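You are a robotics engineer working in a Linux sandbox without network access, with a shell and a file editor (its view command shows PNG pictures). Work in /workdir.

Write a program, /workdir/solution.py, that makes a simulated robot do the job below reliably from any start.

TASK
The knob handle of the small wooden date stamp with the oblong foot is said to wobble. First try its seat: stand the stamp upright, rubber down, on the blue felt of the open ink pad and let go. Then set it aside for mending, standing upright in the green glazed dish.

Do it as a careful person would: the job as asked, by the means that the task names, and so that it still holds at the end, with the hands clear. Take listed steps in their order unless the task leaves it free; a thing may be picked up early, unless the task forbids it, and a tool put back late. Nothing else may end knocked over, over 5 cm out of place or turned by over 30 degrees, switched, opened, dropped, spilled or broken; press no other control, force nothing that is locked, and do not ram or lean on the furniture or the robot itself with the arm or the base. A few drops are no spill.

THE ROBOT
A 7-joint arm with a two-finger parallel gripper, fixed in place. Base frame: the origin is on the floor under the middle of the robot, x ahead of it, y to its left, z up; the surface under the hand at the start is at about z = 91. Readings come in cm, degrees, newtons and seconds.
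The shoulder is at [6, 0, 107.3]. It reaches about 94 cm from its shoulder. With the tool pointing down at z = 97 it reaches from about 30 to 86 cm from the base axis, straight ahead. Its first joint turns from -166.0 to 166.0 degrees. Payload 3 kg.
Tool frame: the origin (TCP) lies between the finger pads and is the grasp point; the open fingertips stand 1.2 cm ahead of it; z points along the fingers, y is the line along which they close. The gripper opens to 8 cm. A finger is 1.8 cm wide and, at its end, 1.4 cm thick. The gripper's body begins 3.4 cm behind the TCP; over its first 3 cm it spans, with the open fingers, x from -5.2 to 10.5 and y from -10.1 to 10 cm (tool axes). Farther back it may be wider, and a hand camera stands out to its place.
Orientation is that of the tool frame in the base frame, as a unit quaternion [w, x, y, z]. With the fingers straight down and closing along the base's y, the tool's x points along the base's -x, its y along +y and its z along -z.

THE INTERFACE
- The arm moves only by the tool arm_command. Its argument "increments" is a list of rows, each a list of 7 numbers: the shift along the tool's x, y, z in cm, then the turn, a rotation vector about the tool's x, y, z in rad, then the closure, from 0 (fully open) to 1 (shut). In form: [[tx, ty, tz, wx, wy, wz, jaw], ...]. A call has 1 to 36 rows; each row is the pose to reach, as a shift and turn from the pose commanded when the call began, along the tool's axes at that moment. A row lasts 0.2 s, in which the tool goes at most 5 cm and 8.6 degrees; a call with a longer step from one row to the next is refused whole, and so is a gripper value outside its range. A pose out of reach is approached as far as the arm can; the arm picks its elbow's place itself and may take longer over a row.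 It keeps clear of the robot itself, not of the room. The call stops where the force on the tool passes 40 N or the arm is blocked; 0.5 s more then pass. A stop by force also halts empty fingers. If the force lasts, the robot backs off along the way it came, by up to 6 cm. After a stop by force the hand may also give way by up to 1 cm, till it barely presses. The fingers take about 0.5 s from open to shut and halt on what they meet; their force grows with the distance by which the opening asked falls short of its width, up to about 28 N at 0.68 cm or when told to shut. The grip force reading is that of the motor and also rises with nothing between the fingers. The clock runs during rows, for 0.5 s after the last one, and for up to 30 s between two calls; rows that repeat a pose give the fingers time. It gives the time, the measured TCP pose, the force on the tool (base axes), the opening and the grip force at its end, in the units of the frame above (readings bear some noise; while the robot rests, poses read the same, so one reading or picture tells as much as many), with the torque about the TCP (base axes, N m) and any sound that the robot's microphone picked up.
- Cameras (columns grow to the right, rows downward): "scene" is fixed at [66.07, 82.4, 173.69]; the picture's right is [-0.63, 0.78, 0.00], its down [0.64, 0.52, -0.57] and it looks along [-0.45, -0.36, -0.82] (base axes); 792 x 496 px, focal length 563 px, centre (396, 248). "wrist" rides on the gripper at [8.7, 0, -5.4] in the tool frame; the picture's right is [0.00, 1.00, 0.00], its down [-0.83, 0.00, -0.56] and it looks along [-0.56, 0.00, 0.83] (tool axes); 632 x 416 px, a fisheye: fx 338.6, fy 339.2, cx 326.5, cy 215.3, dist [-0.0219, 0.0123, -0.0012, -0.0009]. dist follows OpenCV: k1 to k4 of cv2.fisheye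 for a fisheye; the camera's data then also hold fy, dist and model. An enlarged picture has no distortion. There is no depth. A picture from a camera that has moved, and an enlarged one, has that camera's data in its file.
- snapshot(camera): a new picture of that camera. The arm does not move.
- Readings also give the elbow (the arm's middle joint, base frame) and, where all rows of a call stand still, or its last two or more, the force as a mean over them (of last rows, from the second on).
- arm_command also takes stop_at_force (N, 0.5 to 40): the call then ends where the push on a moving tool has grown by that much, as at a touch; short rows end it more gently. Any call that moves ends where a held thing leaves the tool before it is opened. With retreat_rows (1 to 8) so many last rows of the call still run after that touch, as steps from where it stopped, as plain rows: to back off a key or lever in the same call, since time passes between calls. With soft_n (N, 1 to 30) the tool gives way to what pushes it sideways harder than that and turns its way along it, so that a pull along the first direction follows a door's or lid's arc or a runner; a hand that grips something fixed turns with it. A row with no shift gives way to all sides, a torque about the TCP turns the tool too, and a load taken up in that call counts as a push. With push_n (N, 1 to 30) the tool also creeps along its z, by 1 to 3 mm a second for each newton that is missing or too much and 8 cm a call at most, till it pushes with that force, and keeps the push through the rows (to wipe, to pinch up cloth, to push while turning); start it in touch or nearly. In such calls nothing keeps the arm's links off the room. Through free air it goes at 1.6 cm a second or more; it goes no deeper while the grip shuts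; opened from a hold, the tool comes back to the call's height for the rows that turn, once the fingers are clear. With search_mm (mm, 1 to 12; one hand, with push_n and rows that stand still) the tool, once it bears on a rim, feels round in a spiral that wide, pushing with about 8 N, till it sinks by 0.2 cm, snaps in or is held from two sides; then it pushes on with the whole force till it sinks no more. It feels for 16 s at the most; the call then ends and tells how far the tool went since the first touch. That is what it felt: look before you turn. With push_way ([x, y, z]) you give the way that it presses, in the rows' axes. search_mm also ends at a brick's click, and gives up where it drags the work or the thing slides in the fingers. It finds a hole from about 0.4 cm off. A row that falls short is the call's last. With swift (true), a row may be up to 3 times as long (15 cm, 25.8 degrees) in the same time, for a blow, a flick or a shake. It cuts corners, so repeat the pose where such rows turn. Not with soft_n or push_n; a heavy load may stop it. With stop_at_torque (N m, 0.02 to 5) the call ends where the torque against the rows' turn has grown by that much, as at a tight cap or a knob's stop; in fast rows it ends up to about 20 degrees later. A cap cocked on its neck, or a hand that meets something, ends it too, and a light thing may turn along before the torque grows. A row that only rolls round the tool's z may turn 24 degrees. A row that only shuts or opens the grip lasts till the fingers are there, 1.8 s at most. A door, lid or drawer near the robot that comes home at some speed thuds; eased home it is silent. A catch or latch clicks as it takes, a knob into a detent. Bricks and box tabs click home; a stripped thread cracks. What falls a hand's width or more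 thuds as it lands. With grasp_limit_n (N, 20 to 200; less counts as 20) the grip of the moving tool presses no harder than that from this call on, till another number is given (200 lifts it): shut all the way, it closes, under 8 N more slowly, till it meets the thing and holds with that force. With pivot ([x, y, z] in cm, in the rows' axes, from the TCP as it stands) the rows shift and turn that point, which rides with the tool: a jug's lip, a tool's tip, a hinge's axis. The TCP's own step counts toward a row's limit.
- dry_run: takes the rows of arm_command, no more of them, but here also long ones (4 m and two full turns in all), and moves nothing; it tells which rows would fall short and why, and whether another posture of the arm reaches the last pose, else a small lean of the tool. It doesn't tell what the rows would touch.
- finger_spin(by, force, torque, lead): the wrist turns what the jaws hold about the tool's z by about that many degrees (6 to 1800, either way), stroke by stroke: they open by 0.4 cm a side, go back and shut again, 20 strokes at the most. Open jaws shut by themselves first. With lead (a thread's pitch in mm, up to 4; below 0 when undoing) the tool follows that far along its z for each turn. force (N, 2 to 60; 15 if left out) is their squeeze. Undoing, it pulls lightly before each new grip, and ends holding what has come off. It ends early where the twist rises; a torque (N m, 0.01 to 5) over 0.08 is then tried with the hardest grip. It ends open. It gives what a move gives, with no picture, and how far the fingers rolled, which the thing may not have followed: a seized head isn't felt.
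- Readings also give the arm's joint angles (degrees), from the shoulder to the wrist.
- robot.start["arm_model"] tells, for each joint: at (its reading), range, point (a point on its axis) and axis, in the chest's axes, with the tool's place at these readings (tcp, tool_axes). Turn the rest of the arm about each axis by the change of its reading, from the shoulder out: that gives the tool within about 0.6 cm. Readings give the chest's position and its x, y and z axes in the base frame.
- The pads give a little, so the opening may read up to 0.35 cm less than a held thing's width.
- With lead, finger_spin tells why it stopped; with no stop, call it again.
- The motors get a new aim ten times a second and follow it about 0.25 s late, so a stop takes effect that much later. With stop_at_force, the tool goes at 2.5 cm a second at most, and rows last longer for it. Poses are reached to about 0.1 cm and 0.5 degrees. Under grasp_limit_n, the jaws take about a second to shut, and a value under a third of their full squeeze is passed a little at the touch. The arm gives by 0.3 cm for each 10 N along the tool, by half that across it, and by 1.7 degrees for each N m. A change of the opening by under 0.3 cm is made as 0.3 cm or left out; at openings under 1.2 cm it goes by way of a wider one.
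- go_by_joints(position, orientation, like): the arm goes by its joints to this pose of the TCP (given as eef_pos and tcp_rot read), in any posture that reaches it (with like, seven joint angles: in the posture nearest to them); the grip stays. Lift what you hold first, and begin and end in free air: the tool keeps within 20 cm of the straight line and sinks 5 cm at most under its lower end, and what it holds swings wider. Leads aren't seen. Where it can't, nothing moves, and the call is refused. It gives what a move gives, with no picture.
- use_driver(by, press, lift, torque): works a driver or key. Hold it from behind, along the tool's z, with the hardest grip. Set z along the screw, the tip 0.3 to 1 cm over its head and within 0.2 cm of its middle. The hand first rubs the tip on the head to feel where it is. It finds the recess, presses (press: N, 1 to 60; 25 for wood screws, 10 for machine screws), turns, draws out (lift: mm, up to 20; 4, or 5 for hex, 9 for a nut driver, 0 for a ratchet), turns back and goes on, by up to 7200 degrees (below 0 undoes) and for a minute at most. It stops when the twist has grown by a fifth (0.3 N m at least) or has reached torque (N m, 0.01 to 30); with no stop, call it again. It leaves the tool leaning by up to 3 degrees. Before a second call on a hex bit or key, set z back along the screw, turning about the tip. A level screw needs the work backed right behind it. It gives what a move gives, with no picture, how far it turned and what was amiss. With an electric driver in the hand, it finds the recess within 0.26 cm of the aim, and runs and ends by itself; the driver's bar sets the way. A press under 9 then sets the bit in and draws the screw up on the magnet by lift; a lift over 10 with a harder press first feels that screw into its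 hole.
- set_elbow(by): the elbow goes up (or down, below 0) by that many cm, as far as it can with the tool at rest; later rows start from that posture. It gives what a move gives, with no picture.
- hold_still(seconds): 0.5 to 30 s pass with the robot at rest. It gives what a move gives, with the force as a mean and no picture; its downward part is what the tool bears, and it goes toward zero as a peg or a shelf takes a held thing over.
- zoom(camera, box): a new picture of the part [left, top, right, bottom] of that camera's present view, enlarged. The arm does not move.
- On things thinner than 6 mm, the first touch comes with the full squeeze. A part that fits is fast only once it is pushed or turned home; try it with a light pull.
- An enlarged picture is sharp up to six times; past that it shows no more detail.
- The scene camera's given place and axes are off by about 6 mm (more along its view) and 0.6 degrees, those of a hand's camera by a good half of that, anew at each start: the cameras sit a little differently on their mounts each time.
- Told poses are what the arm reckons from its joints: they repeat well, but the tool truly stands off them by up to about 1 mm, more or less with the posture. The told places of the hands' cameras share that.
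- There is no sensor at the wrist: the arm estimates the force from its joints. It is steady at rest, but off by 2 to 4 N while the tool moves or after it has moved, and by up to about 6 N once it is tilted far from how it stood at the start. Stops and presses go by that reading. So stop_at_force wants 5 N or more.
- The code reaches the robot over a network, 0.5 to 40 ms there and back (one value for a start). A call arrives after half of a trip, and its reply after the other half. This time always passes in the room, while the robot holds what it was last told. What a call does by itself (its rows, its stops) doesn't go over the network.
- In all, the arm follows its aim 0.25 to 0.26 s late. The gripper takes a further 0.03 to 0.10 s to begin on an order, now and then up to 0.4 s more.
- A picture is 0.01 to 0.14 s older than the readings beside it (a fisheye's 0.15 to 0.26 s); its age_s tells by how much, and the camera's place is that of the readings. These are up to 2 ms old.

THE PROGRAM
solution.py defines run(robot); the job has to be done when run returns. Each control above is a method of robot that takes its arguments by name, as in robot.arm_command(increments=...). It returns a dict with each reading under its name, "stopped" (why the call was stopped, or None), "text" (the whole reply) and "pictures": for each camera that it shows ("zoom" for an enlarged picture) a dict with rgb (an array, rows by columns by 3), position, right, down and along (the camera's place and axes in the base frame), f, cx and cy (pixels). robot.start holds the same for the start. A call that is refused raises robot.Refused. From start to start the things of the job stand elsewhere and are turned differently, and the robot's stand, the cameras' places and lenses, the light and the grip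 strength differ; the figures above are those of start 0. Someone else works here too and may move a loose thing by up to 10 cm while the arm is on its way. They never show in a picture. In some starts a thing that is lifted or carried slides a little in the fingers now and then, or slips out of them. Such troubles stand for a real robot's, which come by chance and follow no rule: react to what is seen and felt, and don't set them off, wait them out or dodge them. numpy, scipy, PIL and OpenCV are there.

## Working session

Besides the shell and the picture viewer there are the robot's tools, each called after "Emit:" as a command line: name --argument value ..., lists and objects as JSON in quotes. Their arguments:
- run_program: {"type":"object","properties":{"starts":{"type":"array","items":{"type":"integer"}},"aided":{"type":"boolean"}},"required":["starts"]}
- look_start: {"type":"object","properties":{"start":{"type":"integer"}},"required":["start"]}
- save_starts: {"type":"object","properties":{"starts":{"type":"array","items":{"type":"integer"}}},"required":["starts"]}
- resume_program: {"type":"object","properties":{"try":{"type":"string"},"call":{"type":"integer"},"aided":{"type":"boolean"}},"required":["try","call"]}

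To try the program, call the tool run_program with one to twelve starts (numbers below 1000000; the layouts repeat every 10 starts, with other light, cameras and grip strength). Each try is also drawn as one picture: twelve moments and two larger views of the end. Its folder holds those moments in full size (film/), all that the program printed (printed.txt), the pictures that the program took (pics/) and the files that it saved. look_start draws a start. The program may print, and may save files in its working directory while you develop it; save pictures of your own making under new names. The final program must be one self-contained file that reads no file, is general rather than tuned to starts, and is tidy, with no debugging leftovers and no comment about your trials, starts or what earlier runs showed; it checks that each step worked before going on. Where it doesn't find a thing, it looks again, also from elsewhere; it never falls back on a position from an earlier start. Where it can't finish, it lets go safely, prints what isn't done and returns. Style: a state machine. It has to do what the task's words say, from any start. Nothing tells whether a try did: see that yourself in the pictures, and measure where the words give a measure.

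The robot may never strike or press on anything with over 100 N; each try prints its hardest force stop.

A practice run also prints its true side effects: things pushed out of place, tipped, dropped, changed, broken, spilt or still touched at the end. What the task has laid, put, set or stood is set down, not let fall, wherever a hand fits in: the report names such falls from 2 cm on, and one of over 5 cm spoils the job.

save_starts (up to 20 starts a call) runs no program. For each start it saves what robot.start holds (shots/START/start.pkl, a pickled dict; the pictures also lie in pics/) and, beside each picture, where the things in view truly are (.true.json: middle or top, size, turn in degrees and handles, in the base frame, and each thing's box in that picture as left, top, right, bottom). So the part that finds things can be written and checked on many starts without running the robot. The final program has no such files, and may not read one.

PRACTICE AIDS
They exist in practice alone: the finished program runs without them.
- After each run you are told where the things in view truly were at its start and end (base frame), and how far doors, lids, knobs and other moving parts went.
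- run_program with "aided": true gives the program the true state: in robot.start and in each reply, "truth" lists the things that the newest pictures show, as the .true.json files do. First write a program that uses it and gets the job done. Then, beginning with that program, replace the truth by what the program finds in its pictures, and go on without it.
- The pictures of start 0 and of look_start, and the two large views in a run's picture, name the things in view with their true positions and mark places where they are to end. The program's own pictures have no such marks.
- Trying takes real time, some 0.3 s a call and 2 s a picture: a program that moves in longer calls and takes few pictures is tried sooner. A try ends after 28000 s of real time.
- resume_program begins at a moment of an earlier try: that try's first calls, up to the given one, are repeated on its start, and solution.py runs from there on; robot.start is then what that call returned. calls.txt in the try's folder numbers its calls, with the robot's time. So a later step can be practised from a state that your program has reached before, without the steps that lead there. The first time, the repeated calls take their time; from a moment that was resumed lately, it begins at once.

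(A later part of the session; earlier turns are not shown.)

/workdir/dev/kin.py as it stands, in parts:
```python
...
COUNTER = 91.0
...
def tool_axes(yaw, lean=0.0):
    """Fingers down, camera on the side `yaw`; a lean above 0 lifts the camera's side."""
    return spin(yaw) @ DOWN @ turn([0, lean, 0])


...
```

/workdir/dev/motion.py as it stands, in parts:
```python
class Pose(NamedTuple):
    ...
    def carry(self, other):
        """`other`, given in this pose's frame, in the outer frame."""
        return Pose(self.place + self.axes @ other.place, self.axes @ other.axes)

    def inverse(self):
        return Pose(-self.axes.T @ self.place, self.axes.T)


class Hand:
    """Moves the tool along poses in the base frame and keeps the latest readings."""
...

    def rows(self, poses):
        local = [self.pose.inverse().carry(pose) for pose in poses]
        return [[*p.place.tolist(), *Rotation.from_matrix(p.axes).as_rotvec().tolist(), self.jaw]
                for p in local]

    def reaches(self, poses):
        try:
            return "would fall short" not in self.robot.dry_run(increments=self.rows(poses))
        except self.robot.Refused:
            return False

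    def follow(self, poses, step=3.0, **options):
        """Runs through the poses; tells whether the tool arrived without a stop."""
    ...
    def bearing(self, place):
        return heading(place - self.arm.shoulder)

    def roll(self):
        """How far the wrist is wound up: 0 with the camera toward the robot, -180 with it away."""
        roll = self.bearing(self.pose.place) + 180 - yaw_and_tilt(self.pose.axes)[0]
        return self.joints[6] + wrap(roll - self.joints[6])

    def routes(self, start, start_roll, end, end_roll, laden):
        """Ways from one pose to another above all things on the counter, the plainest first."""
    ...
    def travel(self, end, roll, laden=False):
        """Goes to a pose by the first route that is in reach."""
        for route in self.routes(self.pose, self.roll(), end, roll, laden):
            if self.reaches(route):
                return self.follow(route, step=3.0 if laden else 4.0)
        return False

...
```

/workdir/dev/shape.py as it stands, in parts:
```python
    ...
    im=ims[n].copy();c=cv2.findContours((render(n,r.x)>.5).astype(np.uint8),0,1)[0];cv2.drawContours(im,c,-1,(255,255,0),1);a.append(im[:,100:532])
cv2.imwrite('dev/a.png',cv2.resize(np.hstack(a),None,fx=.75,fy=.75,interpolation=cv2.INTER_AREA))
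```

Emit:
run_program --starts '[0,1,2,3,4,5,6,7,8,9]' --aided true

```text
start 0: the program ran to its end; ended at 44 s after 51 calls; force stops 0; side effects: none; picture: runs/006_start0/film.png
truly, at the start (base frame, cm): date stamp middle [33.7, 47.2, 94.5], turned -117.0 degrees; ink pad top [2.0, 72.4, 92.4], turned -171.0 degrees; quince bowl top [57.4, 41.7, 91.7], turned -31.0 degrees; ink pad middle [2.6, 68.8, 91.8], turned -171.0 degrees; wick reel middle [25.0, 66.7, 92.5], turned 0.0 degrees
truly, at the end (base frame, cm): date stamp middle [57.4, 41.6, 95.2], turned -46.0 degrees; ink pad top [2.0, 72.4, 92.4], turned -171.0 degrees; quince bowl top [57.4, 41.7, 91.7], turned -32.0 degrees; green glazed dish middle [57.4, 41.7, 94.1], turned -32.0 degrees; wick reel middle [25.0, 66.7, 92.5], turned 0.0 degrees
plan felt 2.8 0 80.0 -10.0 0 0
True
hover stamp [33.7, 47.2, 94.5] -117.0 0 gap 8.0 tcp [ 33.71  47.16 105.04] q [50.0, 1.0, 9.6, 120.5, 0.0, 58.3, 79.7] stop None
True True
down stamp [33.7, 47.2, 94.5] -117.0 0 gap 8.0 tcp [33.69 47.14 96.55] q [49.7, 7.6, 10.0, 125.7, -1.7, 47.0, 81.4] stop None
gap 2.7
True
held stamp [33.7, 47.2, 103.0] -117.0 0 gap 2.7 tcp [ 33.65  47.21 105.03] q [49.1, 1.2, 10.6, 120.2, -0.2, 58.8, 80.3] stop None
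True
over_felt stamp [1.9, 72.2, 103.1] 7.0 1 gap 2.7 tcp [  1.89  72.19 105.14] q [72.9, 36.3, 29.1, 73.6, -17.4, 73.8, -1.4] stop None
True
low_felt stamp [2.0, 72.5, 98.0] 9.0 1 gap 2.7 tcp [  2.03  72.46 100.03] q [72.5, 38.8, 28.7, 77.3, -18.8, 68.0, -3.0] stop None
True False dz 0.009999999999990905
touch_felt stamp [2.0, 72.3, 95.9] 9.0 1 gap 2.7 tcp [ 1.97 72.36 97.95] q [72.6, 39.6, 28.2, 79.0, -19.3, 65.7, -2.1] stop stopped in row 11: the force on the tool changed by as much as was asked; the commanded pose now lies on the row's line, as far along as the tool got
True
left_felt stamp [1.9, 72.3, 95.9] 9.0 0 gap 8.0 tcp [  2.03  72.3  104.96] q [72.8, 36.8, 29.3, 73.2, -17.7, 74.1, -3.3] stop None
plan dish 0.0 0 -10.0 -10.0 0 0
True
hover stamp [1.9, 72.3, 95.9] 9.0 0 gap 8.0 tcp [  1.84  72.32 105.02] q [73.4, 37.3, 28.9, 72.0, -17.5, 75.3, -1.5] stop None
True True
down stamp [1.9, 72.3, 95.9] 9.0 0 gap 8.0 tcp [ 1.88 72.32 97.87] q [72.7, 39.8, 28.1, 78.8, -18.8, 65.9, -0.4] stop None
gap 2.7
True
held stamp [2.0, 72.3, 103.1] 9.0 1 gap 2.7 tcp [  1.94  72.31 105.02] q [73.2, 37.1, 29.0, 72.4, -17.5, 74.9, -1.6] stop None
True
over_dish stamp [57.5, 41.7, 103.0] -46.0 1 gap 2.7 tcp [ 57.44  41.66 104.95] q [31.1, 21.0, 9.2, 93.5, -3.6, 65.5, -7.7] stop None
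True
low_dish stamp [57.4, 41.7, 97.2] -46.0 1 gap 2.7 tcp [57.33 41.7  99.2 ] q [31.1, 23.9, 9.1, 98.0, -4.2, 58.3, -7.2] stop None
True False dz 0.04999999999999716
touch_dish stamp [57.4, 41.6, 95.2] -46.0 1 gap 2.7 tcp [57.33 41.61 97.2 ] q [31.1, 25.1, 9.0, 99.2, -4.5, 55.8, -7.1] stop stopped in row 11: the force on the tool changed by as much as was asked; the commanded pose now lies on the row's line, as far along as the tool got
True
left_dish stamp [57.4, 41.6, 95.2] -46.0 0 gap 8.0 tcp [ 57.34  41.58 104.95] q [30.7, 20.8, 9.6, 93.9, -3.6, 65.4, -7.7] stop None

start 1: the program ran to its end; ended at 30 s after 39 calls; force stops 0; side effects: date stamp tipped; date stamp was dropped, not set down; date stamp was let fall 7 cm into its place; picture: runs/006_start1/film.png
truly, at the start (base frame, cm): date stamp middle [34.2, 32.8, 94.5], turned 141.0 degrees; ink pad top [0.2, 69.4, 92.4], turned 3.0 degrees; quince bowl top [56.2, 35.7, 91.7], turned 66.0 degrees; ink pad middle [0.0, 73.0, 91.8], turned 3.0 degrees
truly, at the end (base frame, cm): date stamp middle [-0.7, 76.0, 94.1], turned -177.0 degrees; ink pad top [0.2, 69.4, 92.4], turned 3.0 degrees; quince bowl top [56.2, 35.7, 91.7], turned 66.0 degrees; ink pad middle [0.0, 73.0, 91.8], turned 3.0 degrees
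plan felt 2.4 0 80.0 80.0 0 0
True
hover stamp [34.2, 32.8, 94.5] 141.0 0 gap 7.99 tcp [ 34.21  32.77 105.  ] q [38.1, -18.8, 10.7, 141.8, 4.1, 56.8, 76.8] stop None
True True
down stamp [34.2, 32.8, 94.5] 141.0 0 gap 7.99 tcp [34.22 32.75 96.38] q [37.3, -10.6, 12.1, 147.9, 3.3, 42.5, 77.1] stop None
gap 2.64
True
held stamp [34.2, 32.9, 103.3] 140.0 4 gap 2.64 tcp [ 34.17  32.75 105.09] q [37.1, -19.0, 11.7, 141.7, 4.6, 57.0, 76.5] stop None
True
over_felt stamp [0.2, 69.6, 103.0] -174.0 4 gap 2.64 tcp [  0.23  69.48 104.87] q [70.8, 31.4, 31.3, 82.2, -16.6, 71.2, 89.2] stop None
True
low_felt stamp [0.2, 69.5, 98.0] -177.0 4 gap 2.64 tcp [ 0.2  69.33 99.78] q [71.2, 33.2, 29.9, 86.9, -17.6, 64.7, 92.7] stop None
True False dz 0.04999999999998295
touch_felt stamp [0.1, 69.4, 96.0] -178.0 4 gap 2.64 tcp [ 0.16 69.28 97.82] q [71.5, 34.2, 29.3, 88.1, -18.1, 62.6, 93.6] stop stopped in row 12: the force on the tool changed by as much as was asked; the commanded pose now lies on the row's line, as far along as the tool got
True
left_felt stamp [0.1, 69.7, 95.9] -178.0 0 gap 7.99 tcp [  0.21  69.17 105.04] q [71.3, 30.5, 30.4, 83.0, -15.8, 70.9, 92.1] stop None
plan dish 0.1 0 80.0 80.0 0 0
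True
hover stamp [0.1, 69.7, 95.9] -178.0 0 gap 7.99 tcp [9.0000e-02 6.9700e+01 1.0502e+02] q [71.4, 31.4, 30.8, 81.9, -16.4, 70.8, 88.7] stop None
True True
down stamp [0.1, 69.7, 95.9] -178.0 0 gap 7.99 tcp [7.000e-02 6.967e+01 9.778e+01] q [71.9, 35.0, 29.1, 86.8, -18.3, 63.1, 90.5] stop None
gap 2.71
False
held stamp [-0.7, 75.2, 93.7] -176.0 100 gap 0.0 tcp [  0.14  69.68 105.03] q [71.8, 31.5, 30.2, 81.5, -16.2, 71.3, 88.5] stop stopped in row 4: the held thing left the tool; the commanded pose is now the measured one
lost stamp [-0.7, 76.0, 94.2] -177.0 91 gap 0.0 tcp [  0.14  69.68 105.03] q [71.8, 31.5, 30.2, 81.5, -16.2, 71.3, 88.5] stop stopped in row 4: the held thing left the tool; the commanded pose is now the measured one

start 2: the program ran to its end; ended at 8 s after 67 calls; force stops 0; side effects: none; picture: runs/006_start2/film.png
truly, at the start (base frame, cm): date stamp middle [34.6, 40.9, 94.5], turned 69.0 degrees; ink pad top [49.6, 75.9, 92.4], turned 65.0 degrees; quince bowl top [73.8, 53.2, 91.7], turned 155.0 degrees
truly, at the end (base frame, cm): date stamp middle [34.6, 40.9, 94.5], turned 69.0 degrees; ink pad top [49.6, 75.9, 92.4], turned 65.0 degrees; quince bowl top [73.8, 53.2, 91.7], turned 155.0 degrees; wick reel middle [57.8, 62.4, 92.5], turned -45.0 degrees; green glazed dish middle [73.8, 53.2, 94.1], turned 155.0 degrees; ink pad middle [46.3, 77.4, 91.8], turned 65.0 degrees
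plan felt 41.0 35 0.0 -170.0 0 None
plan felt 41.3 35 -10.0 -180.0 0 None
plan felt 43.5 35 10.0 -160.0 0 None
plan felt 45.2 35 10.0 -170.0 0 None
plan felt 45.5 35 0.0 -180.0 0 None
plan felt 46.3 35 -180.0 -170.0 None None
plan felt 46.8 35 -10.0 -170.0 0 None
plan felt 47.1 35 -20.0 -180.0 0 None
plan felt 47.7 35 -170.0 -160.0 None None
plan felt 47.8 35 20.0 -160.0 0 None
plan felt 48.8 42 10.0 -160.0 0 None
plan felt 48.8 35 -170.0 -170.0 None None
False
hover stamp [34.6, 40.9, 94.5] 69.0 0 gap 7.99 tcp [ 39.63  10.86 110.75] q [16.8, -36.8, 1.0, 147.9, 0.6, 68.7, 17.2] stop None
False False
down stamp [34.6, 40.9, 94.5] 69.0 0 gap 7.99 tcp [ 35.35  36.39 105.69] q [-0.7, -37.0, 54.7, 151.9, 64.5, 32.0, 119.2] stop None
gap 0.0
False
held stamp [34.6, 40.9, 94.5] 69.0 0 gap 0.0 tcp [ 35.35  36.38 105.69] q [-0.7, -37.0, 54.7, 151.9, 64.5, 32.0, 119.2] stop None
lost stamp [34.6, 40.9, 94.5] 69.0 0 gap 0.0 tcp [ 35.35  36.38 105.69] q [-0.7, -37.0, 54.7, 151.9, 64.5, 32.0, 119.2] stop None

start 3: the program ran to its end; ended at 42 s after 50 calls; force stops 0; side effects: none; picture: runs/006_start3/film.png
truly, at the start (base frame, cm): date stamp middle [37.7, 29.5, 94.5], turned 120.0 degrees; ink pad top [16.0, 54.1, 92.4], turned -101.0 degrees; quince bowl top [67.5, 38.5, 91.7], turned 108.0 degrees; green glazed dish middle [67.5, 38.5, 94.1], turned 108.0 degrees
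truly, at the end (base frame, cm): date stamp middle [67.5, 38.5, 95.2], turned 32.0 degrees; ink pad top [16.0, 54.0, 92.4], turned -101.0 degrees; quince bowl top [67.5, 38.5, 91.7], turned 108.0 degrees; green glazed dish middle [67.5, 38.5, 94.1], turned 108.0 degrees; wick reel middle [51.9, 66.0, 92.5], turned -45.0 degrees
plan felt 4.9 0 0.0 80.0 0 0
True
hover stamp [37.7, 29.5, 94.5] 120.0 0 gap 8.0 tcp [ 37.67  29.48 105.02] q [37.6, -18.4, 5.1, 141.6, 2.2, 56.9, -1.7] stop None
True True
down stamp [37.7, 29.5, 94.5] 120.0 0 gap 8.0 tcp [37.7  29.47 96.54] q [37.0, -10.6, 6.0, 147.9, 1.6, 42.5, -1.1] stop None
gap 2.69
True
held stamp [37.7, 29.5, 103.0] 119.0 0 gap 2.69 tcp [ 37.67  29.53 105.04] q [36.8, -18.3, 6.0, 141.4, 2.0, 57.2, -1.4] stop None
True
over_felt stamp [16.1, 54.3, 102.9] 76.0 0 gap 2.69 tcp [ 16.09  54.27 104.93] q [45.8, 2.3, 34.0, 119.5, -1.8, 58.5, 81.2] stop None
True
low_felt stamp [16.0, 54.0, 97.9] 79.0 0 gap 2.69 tcp [16.01 54.01 99.95] q [46.1, 5.8, 33.9, 123.7, -4.5, 51.3, 80.6] stop None
True False dz 0.009999999999990905
touch_felt stamp [16.0, 54.1, 95.9] 79.0 0 gap 2.69 tcp [15.99 54.11 97.94] q [46.4, 8.0, 33.7, 124.5, -6.3, 48.8, 81.4] stop stopped in row 11: the force on the tool changed by as much as was asked; the commanded pose now lies on the row's line, as far along as the tool got
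True
left_felt stamp [16.0, 54.1, 95.9] 79.0 0 gap 8.0 tcp [ 16.03  54.06 104.98] q [45.6, 1.8, 34.3, 120.0, -1.5, 58.4, 78.0] stop None
plan dish 0.1 0 80.0 80.0 0 0
True
hover stamp [16.0, 54.1, 95.9] 79.0 0 gap 8.0 tcp [ 15.94  54.19 104.98] q [45.6, 2.1, 34.2, 119.7, -1.2, 58.6, 81.0] stop None
True True
down stamp [16.0, 54.1, 95.9] 79.0 0 gap 8.0 tcp [16.01 54.07 97.96] q [46.2, 8.1, 33.8, 124.4, -5.7, 49.2, 84.0] stop None
gap 2.69
True
held stamp [16.0, 54.1, 103.0] 79.0 0 gap 2.69 tcp [ 16.01  54.11 105.04] q [45.4, 2.1, 34.3, 119.6, -1.1, 58.9, 80.8] stop None
True
over_dish stamp [67.6, 38.5, 103.1] 32.0 1 gap 2.69 tcp [ 67.53  38.5  105.16] q [25.0, 34.1, 10.0, 72.9, -6.2, 72.9, 82.8] stop None
True
low_dish stamp [67.3, 38.5, 97.2] 32.0 0 gap 2.69 tcp [67.35 38.48 99.23] q [25.0, 36.1, 9.6, 78.5, -6.3, 65.8, 83.1] stop None
True False dz 0.04000000000000625
touch_dish stamp [67.5, 38.5, 95.2] 32.0 1 gap 2.69 tcp [67.48 38.49 97.3 ] q [25.1, 37.0, 9.3, 79.9, -6.6, 63.1, 83.3] stop stopped in row 13: the force on the tool changed by as much as was asked; the commanded pose now lies on the row's line, as far along as the tool got
True
left_dish stamp [67.5, 38.5, 95.2] 32.0 0 gap 8.0 tcp [ 67.44  38.47 104.95] q [25.4, 34.0, 9.5, 73.5, -5.8, 72.5, 82.6] stop None

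start 4: the program ran to its end; ended at 41 s after 50 calls; force stops 0; side effects: none; picture: runs/006_start4/film.png
truly, at the start (base frame, cm): date stamp middle [45.8, 42.0, 94.5], turned 96.0 degrees; ink pad top [34.2, 69.8, 92.4], turned -125.0 degrees; quince bowl top [58.0, 19.9, 91.7], turned 150.0 degrees; green glazed dish middle [58.0, 19.9, 94.1], turned 150.0 degrees
truly, at the end (base frame, cm): date stamp middle [57.8, 19.8, 95.2], turned 9.0 degrees; ink pad top [34.2, 69.8, 92.4], turned -125.0 degrees; quince bowl top [58.0, 19.9, 91.7], turned 150.0 degrees; green glazed dish middle [58.0, 19.9, 94.1], turned 150.0 degrees
plan felt 1.8 0 20.0 80.0 0 0
True
hover stamp [45.8, 42.0, 94.5] 96.0 0 gap 8.0 tcp [ 45.72  42.03 104.97] q [31.1, 6.5, 16.0, 113.8, -2.2, 60.0, 21.4] stop None
True True
down stamp [45.8, 42.0, 94.5] 96.0 0 gap 8.0 tcp [45.79 42.03 96.55] q [31.5, 12.8, 15.6, 118.9, -4.7, 48.8, 23.6] stop None
gap 2.68
True
held stamp [45.8, 42.0, 102.9] 96.0 0 gap 2.68 tcp [ 45.84  41.97 104.96] q [30.6, 6.6, 16.3, 113.8, -1.8, 59.9, 20.9] stop None
True
over_felt stamp [34.3, 69.9, 103.0] 58.0 0 gap 2.68 tcp [ 34.29  69.81 105.06] q [58.2, 42.7, 16.3, 59.8, -11.1, 78.7, 84.6] stop None
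True
low_felt stamp [34.2, 69.8, 97.9] 55.0 0 gap 2.68 tcp [34.22 69.74 99.89] q [58.0, 43.2, 15.5, 66.3, -11.0, 71.6, 88.1] stop None
True False dz -0.040000000000020464
touch_felt stamp [34.1, 69.8, 95.9] 55.0 0 gap 2.68 tcp [34.18 69.72 97.92] q [57.9, 44.0, 15.3, 68.0, -11.2, 69.3, 87.8] stop stopped in row 13: the force on the tool changed by as much as was asked; the commanded pose now lies on the row's line, as far along as the tool got
True
left_felt stamp [34.1, 69.8, 95.9] 55.0 0 gap 8.0 tcp [ 34.15  69.68 104.94] q [58.7, 42.2, 15.5, 60.6, -10.5, 78.4, 87.1] stop None
plan dish 0.1 0 80.0 80.0 0 0
True
hover stamp [34.1, 69.8, 95.9] 55.0 0 gap 8.0 tcp [ 34.07  69.82 105.03] q [58.6, 42.5, 15.8, 60.1, -10.8, 78.6, 84.8] stop None
True True
down stamp [34.1, 69.8, 95.9] 55.0 0 gap 8.0 tcp [34.08 69.79 97.91] q [58.2, 44.3, 15.3, 67.4, -11.4, 69.9, 85.0] stop None
gap 2.67
True
held stamp [34.2, 69.7, 103.0] 55.0 1 gap 2.67 tcp [ 34.15  69.76 104.94] q [58.9, 42.7, 15.4, 59.7, -10.6, 79.0, 84.2] stop None
True
over_dish stamp [57.7, 19.6, 103.0] 9.0 4 gap 2.64 tcp [ 57.82  19.81 104.84] q [24.7, 2.4, -3.9, 119.0, 0.6, 58.5, 79.8] stop None
True
low_dish stamp [58.1, 19.9, 97.1] 9.0 4 gap 2.64 tcp [58.13 20.11 98.98] q [24.5, 7.2, -3.6, 122.2, 1.1, 50.5, 79.6] stop None
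True False dz 0.22999999999997556
touch_dish stamp [58.0, 20.0, 95.4] 9.0 4 gap 2.64 tcp [58.09 20.1  97.27] q [24.5, 8.6, -3.5, 123.1, 1.2, 48.2, 79.6] stop stopped in row 10: the force on the tool changed by as much as was asked; the commanded pose now lies on the row's line, as far along as the tool got
True
left_dish stamp [57.8, 19.8, 95.2] 9.0 0 gap 8.0 tcp [ 58.06  20.06 105.04] q [24.4, 2.7, -3.4, 118.4, 0.3, 58.6, 80.2] stop None

start 5: the program ran to its end; ended at 43 s after 51 calls; force stops 0; side effects: none; picture: runs/006_start5/film.png
truly, at the start (base frame, cm): date stamp middle [51.6, 8.7, 94.5], turned 116.0 degrees; ink pad top [46.0, 48.8, 92.4], turned 1.0 degrees; quince bowl top [66.2, -13.0, 91.7], turned 122.0 degrees; ink pad middle [45.9, 52.4, 91.8], turned 1.0 degrees; wick reel middle [62.4, 15.0, 92.5], turned -90.0 degrees
truly, at the end (base frame, cm): date stamp middle [66.2, -13.0, 95.2], turned 120.0 degrees; ink pad top [46.0, 48.8, 92.4], turned 1.0 degrees; quince bowl top [66.2, -13.0, 91.7], turned 122.0 degrees; green glazed dish middle [66.2, -13.0, 94.1], turned 122.0 degrees; wick reel middle [62.4, 15.0, 92.5], turned -90.0 degrees
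plan felt 0.8 0 40.0 20.0 0 0
True
hover stamp [51.6, 8.7, 94.5] 116.0 0 gap 8.0 tcp [ 51.62   8.67 105.05] q [25.6, -13.2, -14.2, 136.1, -4.2, 57.0, 43.2] stop None
True True
down stamp [51.6, 8.7, 94.5] 116.0 0 gap 8.0 tcp [51.56  8.68 96.48] q [25.3, -5.4, -14.6, 142.0, -2.1, 43.3, 41.5] stop None
gap 2.64
True
held stamp [51.6, 8.7, 103.1] 116.0 0 gap 2.64 tcp [ 51.61   8.65 105.05] q [24.5, -13.2, -13.2, 136.1, -3.7, 56.8, 42.8] stop None
True
over_felt stamp [46.1, 48.9, 102.9] 175.0 0 gap 2.64 tcp [ 46.09  48.88 104.95] q [48.2, 15.6, 2.6, 101.2, -0.6, 63.3, 20.7] stop None
True
low_felt stamp [46.0, 48.8, 97.9] -179.0 0 gap 2.64 tcp [46.   48.79 99.92] q [47.4, 18.1, 3.5, 105.2, -1.2, 56.8, 15.0] stop None
True False dz -0.04000000000000625
touch_felt stamp [46.0, 48.8, 95.9] -179.0 0 gap 2.64 tcp [46.   48.78 97.91] q [47.3, 19.5, 3.6, 106.3, -1.4, 54.3, 15.2] stop stopped in row 13: the force on the tool changed by as much as was asked; the commanded pose now lies on the row's line, as far along as the tool got
True
left_felt stamp [46.0, 48.8, 95.9] -179.0 0 gap 8.0 tcp [ 45.99  48.73 104.98] q [46.9, 15.2, 4.1, 101.6, -1.1, 63.2, 15.0] stop None
plan dish 0.1 0 10.0 10.0 0 0
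True
hover stamp [46.0, 48.8, 95.9] -179.0 0 gap 8.0 tcp [ 46.02  48.85 105.  ] q [46.5, 15.4, 4.6, 101.3, -1.3, 63.3, 10.9] stop None
True True
down stamp [46.0, 48.8, 95.9] -179.0 0 gap 8.0 tcp [46.04 48.78 97.83] q [46.2, 19.6, 4.8, 106.2, -1.9, 54.3, 11.3] stop None
gap 2.64
True
held stamp [45.9, 48.8, 103.1] -177.0 1 gap 2.64 tcp [ 45.92  48.8  105.03] q [45.8, 15.3, 5.4, 101.4, -1.5, 63.4, 11.1] stop None
True
over_dish stamp [66.3, -12.9, 103.1] 120.0 1 gap 2.64 tcp [ 66.24 -12.89 104.98] q [12.5, 14.1, -26.7, 105.1, 6.8, 62.4, 5.4] stop None
True
low_dish stamp [66.2, -13.0, 97.1] 120.0 1 gap 2.64 tcp [ 66.18 -12.98  98.97] q [11.6, 17.8, -25.5, 109.3, 9.0, 54.8, 3.9] stop None
True False dz 0.04000000000000625
touch_dish stamp [66.1, -13.0, 95.2] 120.0 1 gap 2.64 tcp [ 66.1  -13.    97.12] q [11.2, 19.1, -25.1, 110.4, 9.8, 52.5, 3.4] stop stopped in row 11: the force on the tool changed by as much as was asked; the commanded pose now lies on the row's line, as far along as the tool got
True
left_dish stamp [66.2, -13.0, 95.2] 120.0 0 gap 8.0 tcp [ 66.07 -13.07 105.04] q [11.7, 13.6, -25.9, 105.4, 6.4, 62.3, 5.5] stop None

start 6: the program ran to its end; ended at 44 s after 77 calls; force stops 0; side effects: none; picture: runs/006_start6/film.png
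truly, at the start (base frame, cm): date stamp middle [40.6, 43.6, 94.5], turned -157.0 degrees; ink pad top [21.9, 74.6, 92.4], turned -15.0 degrees; quince bowl top [70.8, 41.9, 91.7], turned -82.0 degrees
truly, at the end (base frame, cm): date stamp middle [70.7, 42.0, 95.2], turned 119.0 degrees; ink pad top [21.9, 74.6, 92.4], turned -15.0 degrees; quince bowl top [70.8, 41.9, 91.7], turned -82.0 degrees; green glazed dish middle [70.8, 41.9, 94.1], turned -82.0 degrees; wick reel middle [52.5, 53.6, 92.5], turned -45.0 degrees
.0 tcp [40.63 43.58 96.44] q [60.2, 9.1, -8.8, 124.0, 2.0, 47.0, 18.5] stop None
gap 2.62
True
held stamp [40.5, 43.6, 103.0] -157.0 1 gap 2.62 tcp [ 40.56  43.58 104.99] q [59.6, 2.5, -8.1, 118.7, 0.5, 58.7, 19.6] stop None
True
over_felt stamp [21.9, 74.6, 102.9] 170.0 1 gap 2.62 tcp [ 21.92  74.64 104.87] q [80.8, 45.7, -5.3, 53.4, 3.8, 81.2, 78.3] stop None
True
low_felt stamp [21.8, 74.6, 98.1] 165.0 1 gap 2.62 tcp [ 21.89  74.63 100.  ] q [81.3, 45.8, -5.7, 60.4, 4.2, 74.0, 83.0] stop None
True False dz 1.4210854715202004e-14
touch_felt stamp [21.9, 74.5, 95.9] 165.0 1 gap 2.62 tcp [21.91 74.6  97.87] q [81.3, 46.4, -5.5, 62.5, 4.2, 71.5, 83.1] stop stopped in row 12: the force on the tool changed by as much as was asked; the commanded pose now lies on the row's line, as far along as the tool got
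True
left_felt stamp [21.8, 74.5, 95.9] 165.0 0 gap 8.0 tcp [ 21.92  74.63 104.98] q [80.8, 45.9, -5.2, 53.0, 3.8, 81.6, 83.5] stop None
plan dish 16.1 12 -120.0 -120.0 None None
plan dish 16.2 12 -110.0 -120.0 None None
plan dish 16.3 12 -110.0 -110.0 None None
plan dish 16.3 12 -130.0 -130.0 None None
plan dish 16.4 12 -100.0 -120.0 None None
plan dish 16.4 12 -120.0 -130.0 None None
plan dish 16.5 12 -100.0 -110.0 None None
plan dish 16.5 12 -140.0 -140.0 None None
plan dish 16.5 12 -110.0 -130.0 None None
plan dish 16.6 0 80.0 80.0 0 0
True
hover stamp [21.8, 74.5, 95.9] 165.0 0 gap 8.0 tcp [ 21.8   74.56 104.99] q [80.5, 45.3, -4.5, 53.9, 3.2, 81.1, 79.2] stop None
True True
down stamp [21.8, 74.5, 95.9] 165.0 0 gap 8.0 tcp [21.79 74.47 97.92] q [80.5, 45.9, -4.0, 63.2, 3.0, 71.2, 78.6] stop None
gap 2.72
True
held stamp [21.8, 74.5, 103.0] 165.0 0 gap 2.72 tcp [ 21.78  74.5  105.  ] q [80.1, 45.1, -3.8, 54.2, 2.7, 81.0, 78.9] stop None
True
over_dish stamp [71.0, 42.0, 102.8] 120.0 1 gap 2.72 tcp [ 70.9   42.07 104.87] q [41.3, 50.5, -17.7, 46.6, 13.6, 84.1, 75.3] stop None
True
low_dish stamp [70.7, 42.0, 97.3] 120.0 1 gap 2.72 tcp [70.66 42.01 99.33] q [42.8, 49.2, -17.4, 57.4, 13.6, 74.9, 74.6] stop None
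True False dz -0.05000000000001137
touch_dish stamp [70.7, 42.0, 95.2] 120.0 1 gap 2.72 tcp [70.63 42.01 97.22] q [42.9, 49.8, -17.1, 59.4, 13.6, 72.4, 74.4] stop stopped in row 13: the force on the tool changed by as much as was asked; the commanded pose now lies on the row's line, as far along as the tool got
True
left_dish stamp [70.7, 42.0, 95.2] 119.0 0 gap 7.97 tcp [ 70.65  41.9  105.  ] q [41.3, 49.2, -17.0, 48.7, 12.8, 83.4, 75.9] stop None

start 7: the program ran to its end; ended at 28 s after 140 calls; force stops 0; side effects: date stamp was dropped, not set down; date stamp was let fall 7 cm into its place; picture: runs/006_start7/film.png
truly, at the start (base frame, cm): date stamp middle [47.9, 40.1, 94.5], turned 152.0 degrees; ink pad top [49.3, 77.2, 92.4], turned 46.0 degrees; quince bowl top [69.9, 53.4, 91.7], turned 4.0 degrees
truly, at the end (base frame, cm): date stamp middle [48.2, 53.6, 94.5], turned 179.0 degrees; ink pad top [49.3, 77.2, 92.4], turned 46.0 degrees; quince bowl top [69.9, 53.4, 91.7], turned 4.0 degrees; green glazed dish middle [69.9, 53.4, 94.1], turned 4.0 degrees; wick reel middle [59.5, 73.7, 92.5], turned -45.0 degrees; ink pad middle [46.8, 79.7, 91.8], turned 46.0 degrees
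truly, parts that move: platter drawer slides from 0 (shut) to 470 (open) mm: 0 at the start, 0 to 0 on the way, 0 at the end
5 -120.0 -180.0 0 None
plan felt 47.2 35 -110.0 -170.0 0 None
plan felt 48.8 35 60.0 -180.0 0 None
plan felt 49.0 35 -130.0 -180.0 0 None
plan felt 49.4 42 -100.0 -160.0 0 None
plan felt 49.6 42 -110.0 -170.0 0 None
plan felt 49.6 35 -120.0 -170.0 0 None
plan felt 50.2 35 70.0 -170.0 0 None
plan felt 50.3 35 50.0 -180.0 0 None
plan felt 50.9 42 -120.0 -180.0 0 None
plan felt 51.8 35 60.0 -170.0 0 None
plan felt 51.8 42 70.0 -170.0 0 None
True
hover stamp [47.9, 40.1, 94.5] 152.0 0 gap 7.99 tcp [ 47.87  40.11 105.02] q [22.4, 19.5, 11.3, 98.1, 31.6, 87.0, 51.3] stop None
True True
down stamp [47.9, 40.1, 94.5] 152.0 0 gap 7.99 tcp [47.88 40.14 96.5 ] q [23.0, 25.1, 11.3, 102.5, 31.7, 78.1, 46.8] stop None
gap 2.7
True
held stamp [47.9, 40.0, 103.1] 152.0 0 gap 2.7 tcp [ 47.91  40.03 105.06] q [22.0, 19.4, 11.6, 98.3, 31.7, 86.8, 51.5] stop None
False
over_felt stamp [47.9, 40.0, 103.1] 152.0 0 gap 2.7 tcp [ 47.91  40.03 105.06] q [22.0, 19.4, 11.6, 98.3, 31.7, 86.8, 51.5] stop None
False
low_felt stamp [48.4, 53.4, 103.1] 179.0 0 gap 2.7 tcp [ 48.39  53.48 105.03] q [37.2, 62.7, 16.8, 26.7, 17.9, 119.9, 53.8] stop None
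False False dz 6.989999999999981
touch_felt stamp [48.2, 53.6, 102.9] 179.0 0 gap 2.7 tcp [ 48.23  53.57 104.85] q [35.7, 62.7, 22.3, 27.8, 13.4, 119.1, 54.3] stop None
True
left_felt stamp [48.2, 53.6, 94.5] 179.0 0 gap 7.99 tcp [ 48.19  53.59 104.95] q [36.0, 63.3, 22.2, 26.5, 13.5, 119.8, 54.5] stop None
plan dish 25.6 20 -170.0 -170.0 None None
plan dish 25.7 20 -160.0 -170.0 None None
plan dish 25.8 20 -150.0 -170.0 None None
plan dish 25.9 20 -140.0 -170.0 None None
plan dish 26.0 20 -130.0 -170.0 None None
plan dish 26.1 20 -170.0 -180.0 None None
plan dish 26.1 20 -120.0 -170.0 0 None
plan dish 26.2 20 -160.0 -180.0 None None
plan dish 26.2 20 -110.0 -170.0 0 None
plan dish 26.3 20 -150.0 -180.0 None None
plan dish 26.3 20 -100.0 -170.0 0 None
plan dish 26.4 20 -140.0 -180.0 None None
False
hover stamp [48.2, 53.6, 94.5] 179.0 0 gap 7.99 tcp [ 48.19  53.59 104.95] q [36.0, 63.3, 22.2, 26.5, 13.5, 119.8, 54.5] stop None
False False
down stamp [48.2, 53.6, 94.5] 179.0 0 gap 7.99 tcp [ 48.18  53.69 105.04] q [113.7, 58.1, -88.9, 103.7, 86.5, 75.6, 118.9] stop None
gap 0.0
False
held stamp [48.2, 53.6, 94.5] 179.0 0 gap 0.0 tcp [ 48.18  53.68 105.03] q [113.7, 58.1, -88.9, 103.7, 86.5, 75.6, 118.9] stop None
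lost stamp [48.2, 53.6, 94.5] 179.0 0 gap 0.0 tcp [ 48.18  53.68 105.03] q [113.7, 58.1, -88.9, 103.7, 86.5, 75.6, 118.9] stop None

start 8: the program ran to its end; ended at 36 s after 88 calls; force stops 0; side effects: none; picture: runs/006_start8/film.png
truly, at the start (base frame, cm): date stamp middle [15.1, 63.6, 94.5], turned -29.0 degrees; ink pad top [12.5, 89.4, 92.4], turned 173.0 degrees; quince bowl top [38.5, 46.5, 91.7], turned 66.0 degrees; green glazed dish middle [38.5, 46.5, 94.1], turned 66.0 degrees
truly, at the end (base frame, cm): date stamp middle [38.5, 46.5, 95.2], turned -54.0 degrees; ink pad top [12.5, 89.4, 92.4], turned 173.0 degrees; quince bowl top [38.5, 46.5, 91.7], turned 66.0 degrees; green glazed dish middle [38.5, 46.5, 94.1], turned 66.0 degrees; wick reel middle [33.9, 79.3, 92.5], turned -45.0 degrees
e
plan felt 59.7 42 -140.0 -160.0 None None
plan felt 61.5 42 -150.0 -180.0 None None
plan felt 61.5 42 -140.0 -170.0 None None
plan felt 62.6 35 -160.0 -180.0 None None
plan felt 63.2 42 -150.0 -160.0 None None
plan felt 64.5 35 -170.0 -180.0 None None
plan felt 65.2 35 -150.0 -170.0 None None
plan felt 65.6 42 50.0 -160.0 0 None
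True
hover stamp [15.1, 63.6, 94.5] -29.0 0 gap 8.0 tcp [ 15.13  63.56 105.02] q [61.4, 42.4, 18.4, 62.7, 17.6, 106.3, 47.2] stop None
True True
down stamp [15.1, 63.6, 94.5] -29.0 0 gap 8.0 tcp [15.1  63.66 96.43] q [61.5, 45.5, 17.7, 69.7, 16.3, 96.9, 43.4] stop None
gap 2.73
True
held stamp [15.0, 63.5, 103.0] -29.0 0 gap 2.73 tcp [ 15.1   63.6  104.98] q [61.1, 42.5, 19.0, 62.7, 17.3, 106.1, 47.4] stop None
False
over_felt stamp [15.0, 63.5, 103.1] -29.0 0 gap 2.73 tcp [ 15.1   63.6  104.98] q [61.1, 42.5, 19.0, 62.7, 17.3, 106.1, 47.4] stop None
False
low_felt stamp [14.7, 66.9, 103.1] -26.0 0 gap 2.73 tcp [ 14.73  66.96 105.05] q [67.3, 62.1, 20.9, 27.9, 13.1, 120.9, 51.3] stop None
False False dz 7.039999999999978
touch_felt stamp [14.6, 67.0, 102.9] -26.0 0 gap 2.73 tcp [ 14.61  66.98 104.82] q [66.6, 63.2, 24.5, 26.9, 10.1, 121.1, 52.1] stop None
True
left_felt stamp [14.6, 67.0, 94.5] -27.0 0 gap 8.0 tcp [ 14.61  67.   104.97] q [66.6, 63.1, 24.6, 26.9, 10.0, 121.2, 52.2] stop None
plan dish 0.0 0 50.0 50.0 0 0
True
hover stamp [14.6, 67.0, 94.5] -27.0 0 gap 8.0 tcp [ 14.54  66.95 105.01] q [71.0, 23.9, 14.1, 89.6, -6.3, 67.2, 53.4] stop None
True True
down stamp [14.6, 67.0, 94.5] -27.0 0 gap 8.0 tcp [14.66 67.04 96.51] q [71.1, 28.7, 13.6, 95.2, -7.8, 57.0, 54.9] stop None
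gap 2.73
True
held stamp [14.5, 66.9, 102.9] -26.0 0 gap 2.7 tcp [ 14.56  66.98 105.  ] q [70.5, 24.2, 14.8, 89.1, -6.5, 67.7, 53.5] stop None
True
over_dish stamp [38.4, 46.4, 102.9] -54.0 0 gap 2.7 tcp [ 38.41  46.43 104.93] q [51.7, 4.4, 3.5, 116.4, -0.3, 59.3, 50.4] stop None
True
low_dish stamp [38.5, 46.5, 97.2] -54.0 0 gap 2.7 tcp [38.54 46.54 99.25] q [51.3, 8.3, 3.8, 120.4, -0.4, 51.1, 50.4] stop None
True False dz 0.01999999999999602
touch_dish stamp [38.5, 46.5, 95.2] -54.0 0 gap 2.7 tcp [38.53 46.49 97.25] q [51.2, 10.1, 3.9, 121.0, -0.8, 49.1, 50.7] stop stopped in row 13: the force on the tool changed by as much as was asked; the commanded pose now lies on the row's line, as far along as the tool got
True
left_dish stamp [38.5, 46.5, 95.2] -54.0 0 gap 8.0 tcp [ 38.5   46.48 104.95] q [50.7, 4.5, 4.5, 116.1, -0.4, 59.5, 50.4] stop None

start 9: the program ran to its end; ended at 14 s after 73 calls; force stops 0; side effects: date stamp tipped; picture: runs/006_start9/film.png
truly, at the start (base frame, cm): date stamp middle [18.7, 39.1, 94.5], turned -153.0 degrees; ink pad top [16.1, 82.9, 92.4], turned 91.0 degrees; quince bowl top [55.6, 40.9, 91.7], turned -25.0 degrees; wick reel middle [32.0, 60.2, 92.5], turned -45.0 degrees; green glazed dish middle [55.6, 40.9, 94.1], turned -25.0 degrees
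truly, at the end (base frame, cm): date stamp middle [27.8, 54.5, 93.2], turned 6.0 degrees; ink pad top [16.1, 82.9, 92.4], turned 91.0 degrees; quince bowl top [55.6, 40.9, 91.7], turned -25.0 degrees; wick reel middle [32.0, 60.2, 92.5], turned -45.0 degrees; ink pad middle [12.5, 82.9, 91.8], turned 91.0 degrees; green glazed dish middle [55.6, 40.9, 94.1], turned -25.0 degrees
plan felt 29.8 20 60.0 -170.0 0 None
plan felt 29.9 20 50.0 -180.0 0 None
plan felt 32.0 20 60.0 -180.0 0 None
plan felt 32.7 20 70.0 -170.0 0 None
plan felt 32.9 20 70.0 -160.0 0 None
plan felt 34.3 20 -120.0 -170.0 None None
plan felt 35.0 28 70.0 -160.0 0 None
plan felt 35.2 28 60.0 -170.0 0 None
plan felt 35.3 20 -130.0 -180.0 None None
plan felt 35.3 20 -110.0 -170.0 None None
plan felt 35.6 20 -110.0 -160.0 None None
plan felt 35.6 28 80.0 -150.0 0 None
True
hover stamp [18.7, 39.1, 94.5] -153.0 0 gap 8.01 tcp [ 18.7   39.09 105.02] q [75.3, -17.1, -13.3, 140.5, 24.4, 67.9, 59.4] stop None
True True
down stamp [18.7, 39.1, 94.5] -153.0 0 gap 8.01 tcp [18.69 39.09 96.48] q [75.4, -8.8, -12.7, 145.5, 29.7, 56.6, 51.6] stop None
gap 2.66
True
held stamp [18.8, 39.1, 103.0] -153.0 1 gap 2.68 tcp [ 18.71  39.1  105.04] q [76.1, -17.2, -14.0, 140.4, 24.1, 67.8, 59.6] stop None
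False
over_felt stamp [18.8, 39.1, 103.0] -153.0 1 gap 2.68 tcp [ 18.71  39.1  105.04] q [76.1, -17.2, -14.0, 140.4, 24.1, 67.8, 59.6] stop None
False
low_felt stamp [27.4, 54.5, 93.7] 36.0 107 gap 0.0 tcp [ 17.72  55.67 105.02] q [78.6, 14.3, -8.7, 102.3, 24.4, 81.9, 45.8] stop stopped in row 9: the held thing left the tool; the commanded pose is now the measured one
lost stamp [27.8, 54.5, 93.2] 6.0 113 gap 0.0 tcp [ 17.69  55.66 105.  ] q [78.6, 14.2, -8.7, 102.6, 24.5, 81.7, 45.7] stop None
```

```bash
cd /workdir; ls runs/006_start1; cat > dev/proto2.py <<'E'
TRAVEL = COUNTER + 14.0
EASY_RADIUS = 60.0
def run(robot):
    H=Hand(robot)
    def unwrap(rows):
        prev=np.zeros(3)
        for r in rows:
            v=np.array(r[3:6]);n=np.linalg.norm(v)
            if n>1e-6:
                c=[v*(1+k*2*np.pi/n) for k in(-1,0,1)];v=min(c,key=lambda u:np.linalg.norm(u-prev))
            r[3:6]=v.tolist();prev=v
        return rows
    def dr(rows):
        try: return robot.dry_run(increments=rows)['text'][:230]
        except robot.Refused as e: return 'REF '+str(e)[:200]
    S=np.array([34.6,40.9,105]);G=np.array([49.6,75.9,105])
    for lean in (0,35):
        A=Pose(S,tool_axes(H.bearing(S)+180+170,lean))
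        for k,r in enumerate(H.routes(H.pose,H.roll(),A,-170,False)[:1]):
            print(lean,k,len(r),dr(H.rows(r)),'|',dr(unwrap(H.rows(r))))
    A=Pose(S,tool_axes(H.bearing(S)+180,35));B=Pose(G,tool_axes(H.bearing(G)+180+170,35))
    print(H.travel(A,0))
    for k,r in enumerate(H.routes(A,0,B,-170,True)):
        print(k,len(r),dr(H.rows(r)),'|',dr(unwrap(H.rows(r))))
    print(H.follow(H.routes(A,0,B,-170,True)[1]),H.joints,H.stopped)
E
(echo "from typing import NamedTuple"; cat dev/kin.py dev/motion.py dev/proto2.py) > solution.py
cat > dev/mont.py <<'E'
import sys,pickle,cv2,numpy as np
def mont(ims,cols,fn='dev/a.png',w=None):
    if w: ims=[cv2.resize(i,(w,int(i.shape[0]*w/i.shape[1])),interpolation=cv2.INTER_AREA) for i in ims]
    H=max(i.shape[0] for i in ims);W=max(i.shape[1] for i in ims)
    ims=[np.pad(i,((0,H-i.shape[0]),(0,W-i.shape[1]),(0,0))) for i in ims]
    ims+=[ims[0]*0]*(-len(ims)%cols)
    cv2.imwrite(fn,np.vstack([np.hstack(ims[i:i+cols]) for i in range(0,len(ims),cols)]))
def lab(rgb,t):
    im=np.ascontiguousarray(rgb[:,:,::-1]);cv2.putText(im,t,(4,22),0,.7,(0,255,255),2);return im
E
python -c "
import sys;sys.path.insert(0,'dev')
from mont import *
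ims=[]
for s,tags in ((1,['hover','down','held','over_felt','touch_felt','lost']),(9,['down','held','lost']),(4,['over_dish','low_dish','left_dish']),(7,['hover','down','held']),(5,['down'])):
    L=pickle.load(open(f'runs/006_start{s}/log.pkl','rb'))
    for t in tags:
        e=[e for e in L if e['tag']==t and e['cam']=='wrist'][0];ims.append(lab(e['pic']['rgb'],f'{s} {t}'))
mont(ims,4,w=400)
"
```

```text
calls.txt
film
film.png
log.pkl
pics
printed.txt
solution.py
```

Emit:
run_program --starts '[2]'

```text
start 2: the program ran to its end; ended at 14 s after 16 calls; force stops 0; side effects: none; picture: runs/007_start2/film.png
truly, at the start (base frame, cm): date stamp middle [34.6, 40.9, 94.5], turned 69.0 degrees; ink pad top [49.6, 75.9, 92.4], turned 65.0 degrees; quince bowl top [73.8, 53.2, 91.7], turned 155.0 degrees
truly, at the end (base frame, cm): date stamp middle [34.6, 40.9, 94.5], turned 69.0 degrees; ink pad top [49.6, 75.9, 92.4], turned 65.0 degrees; quince bowl top [73.8, 53.2, 91.7], turned 155.0 degrees; ink pad middle [46.3, 77.4, 91.8], turned 65.0 degrees; wick reel middle [57.8, 62.4, 92.5], turned -45.0 degrees; green glazed dish middle [73.8, 53.2, 94.1], turned 155.0 degrees
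0 0 10 would fall short: row 7, 8, 9, 10 (row 7: the arm would meet the robot's body; short by 1.0 cm and 74.0 degrees; another posture of the arm reaches the last pose) | every row is in reach
35 0 11 would fall short: row 8, 9, 10, 11 (row 8: the arm would meet the robot's body; short by 0.0 cm and 76.0 degrees; another posture of the arm reaches the last pose) | every row is in reach
True
0 9 every row is in reach | every row is in reach
1 10 every row is in reach | every row is in reach
2 10 every row is in reach | every row is in reach
3 10 every row is in reach | every row is in reach
True [49.3, 52.3, 20.2, 56.2, -31.1, 41.3, -154.7] None
```

View /workdir/dev/a.png

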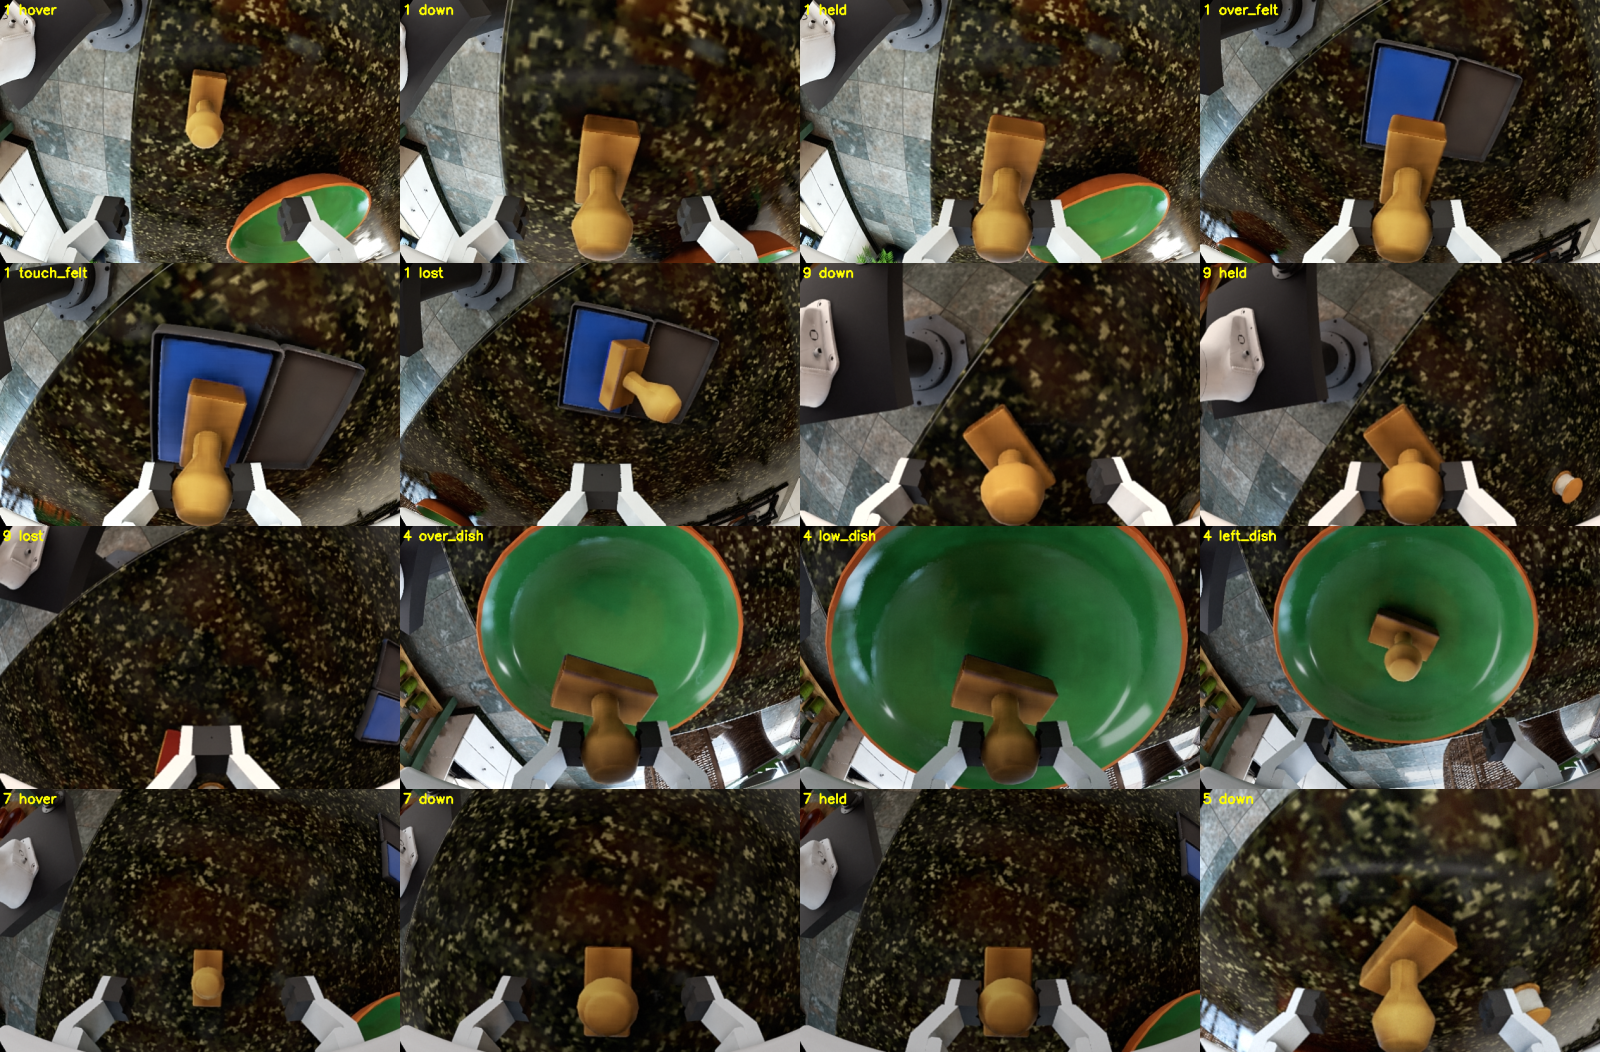

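```bash
cd /workdir; python - <<'E'
s=open('dev/motion.py').read()
old=s[s.index("    def rows(self, poses):"):s.index("    def reaches")]
new='''    def rows(self, poses):
        """The poses as rows from the present one; turns run on past half a circle."""
        rows, last = [], np.zeros(3)
        for pose in poses:
            local = self.pose.inverse().carry(pose)
            twist = Rotation.from_matrix(local.axes).as_rotvec()
            around = twist * (1 - 2 * np.pi / max(np.linalg.norm(twist), 1e-9))
            last = min(twist, around, key=lambda v: np.linalg.norm(v - last))
            rows.append([*local.place.tolist(), *last.tolist(), self.jaw])
        return rows

'''
open('dev/motion.py','w').write(s.replace(old,new))
E
cat > dev/data.py <<'E'
import pickle,json,glob,os,numpy as np
def things(L):
    return {t['name']+('T' if 'top' in t else ''):t for t in L}
def shots():
    out=[]
    for s in sorted(map(int,os.listdir('/workdir/shots'))):
        d=pickle.load(open(f'/workdir/shots/{s}/start.pkl','rb'))
        for c in ('scene','wrist'):
            T=things(json.load(open(f'/workdir/shots/{s}/pics/000_{c}.true.json'))['things'])
            out.append(dict(name=f'{s}',cam=c,pic=d['pictures'][c],T=T,start=d,tag='start'))
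    return out
def logs(pat):
    out=[]
    for f in sorted(glob.glob(f'/workdir/runs/{pat}/log.pkl')):
        for e in pickle.load(open(f,'rb')):
            e['T']=things(e['truth']);e['name']=f.split('/')[-2].replace('_start',':');out.append(e)
    return out
E
cat > dev/stats.py <<'E'
import sys;sys.path.insert(0,'dev')
from data import *;from mont import *
ims=[]
for e in shots():
    t=e['T'].get('date stamp')
    if not t or 'box' not in t: continue
    l,tp,r,b=t['box'];im=e['pic']['rgb'];cx,cy=(l+r)/2,(tp+b)/2;h=max(r-l,b-tp)*.8
    if not(10<cx<im.shape[1]-10 and 10<cy<im.shape[0]-10):continue
    M=np.array([[48/h,0,48-cx*48/h],[0,48/h,48-cy*48/h]])
    c=cv2.warpAffine(im,M,(96,96))[:,:,::-1].copy();cv2.putText(c,e['name']+e['cam'][0],(1,10),0,.35,(0,255,255),1);ims.append(c)
print(len(ims));mont(ims,16)
E
python dev/stats.py
```

```text
150
```

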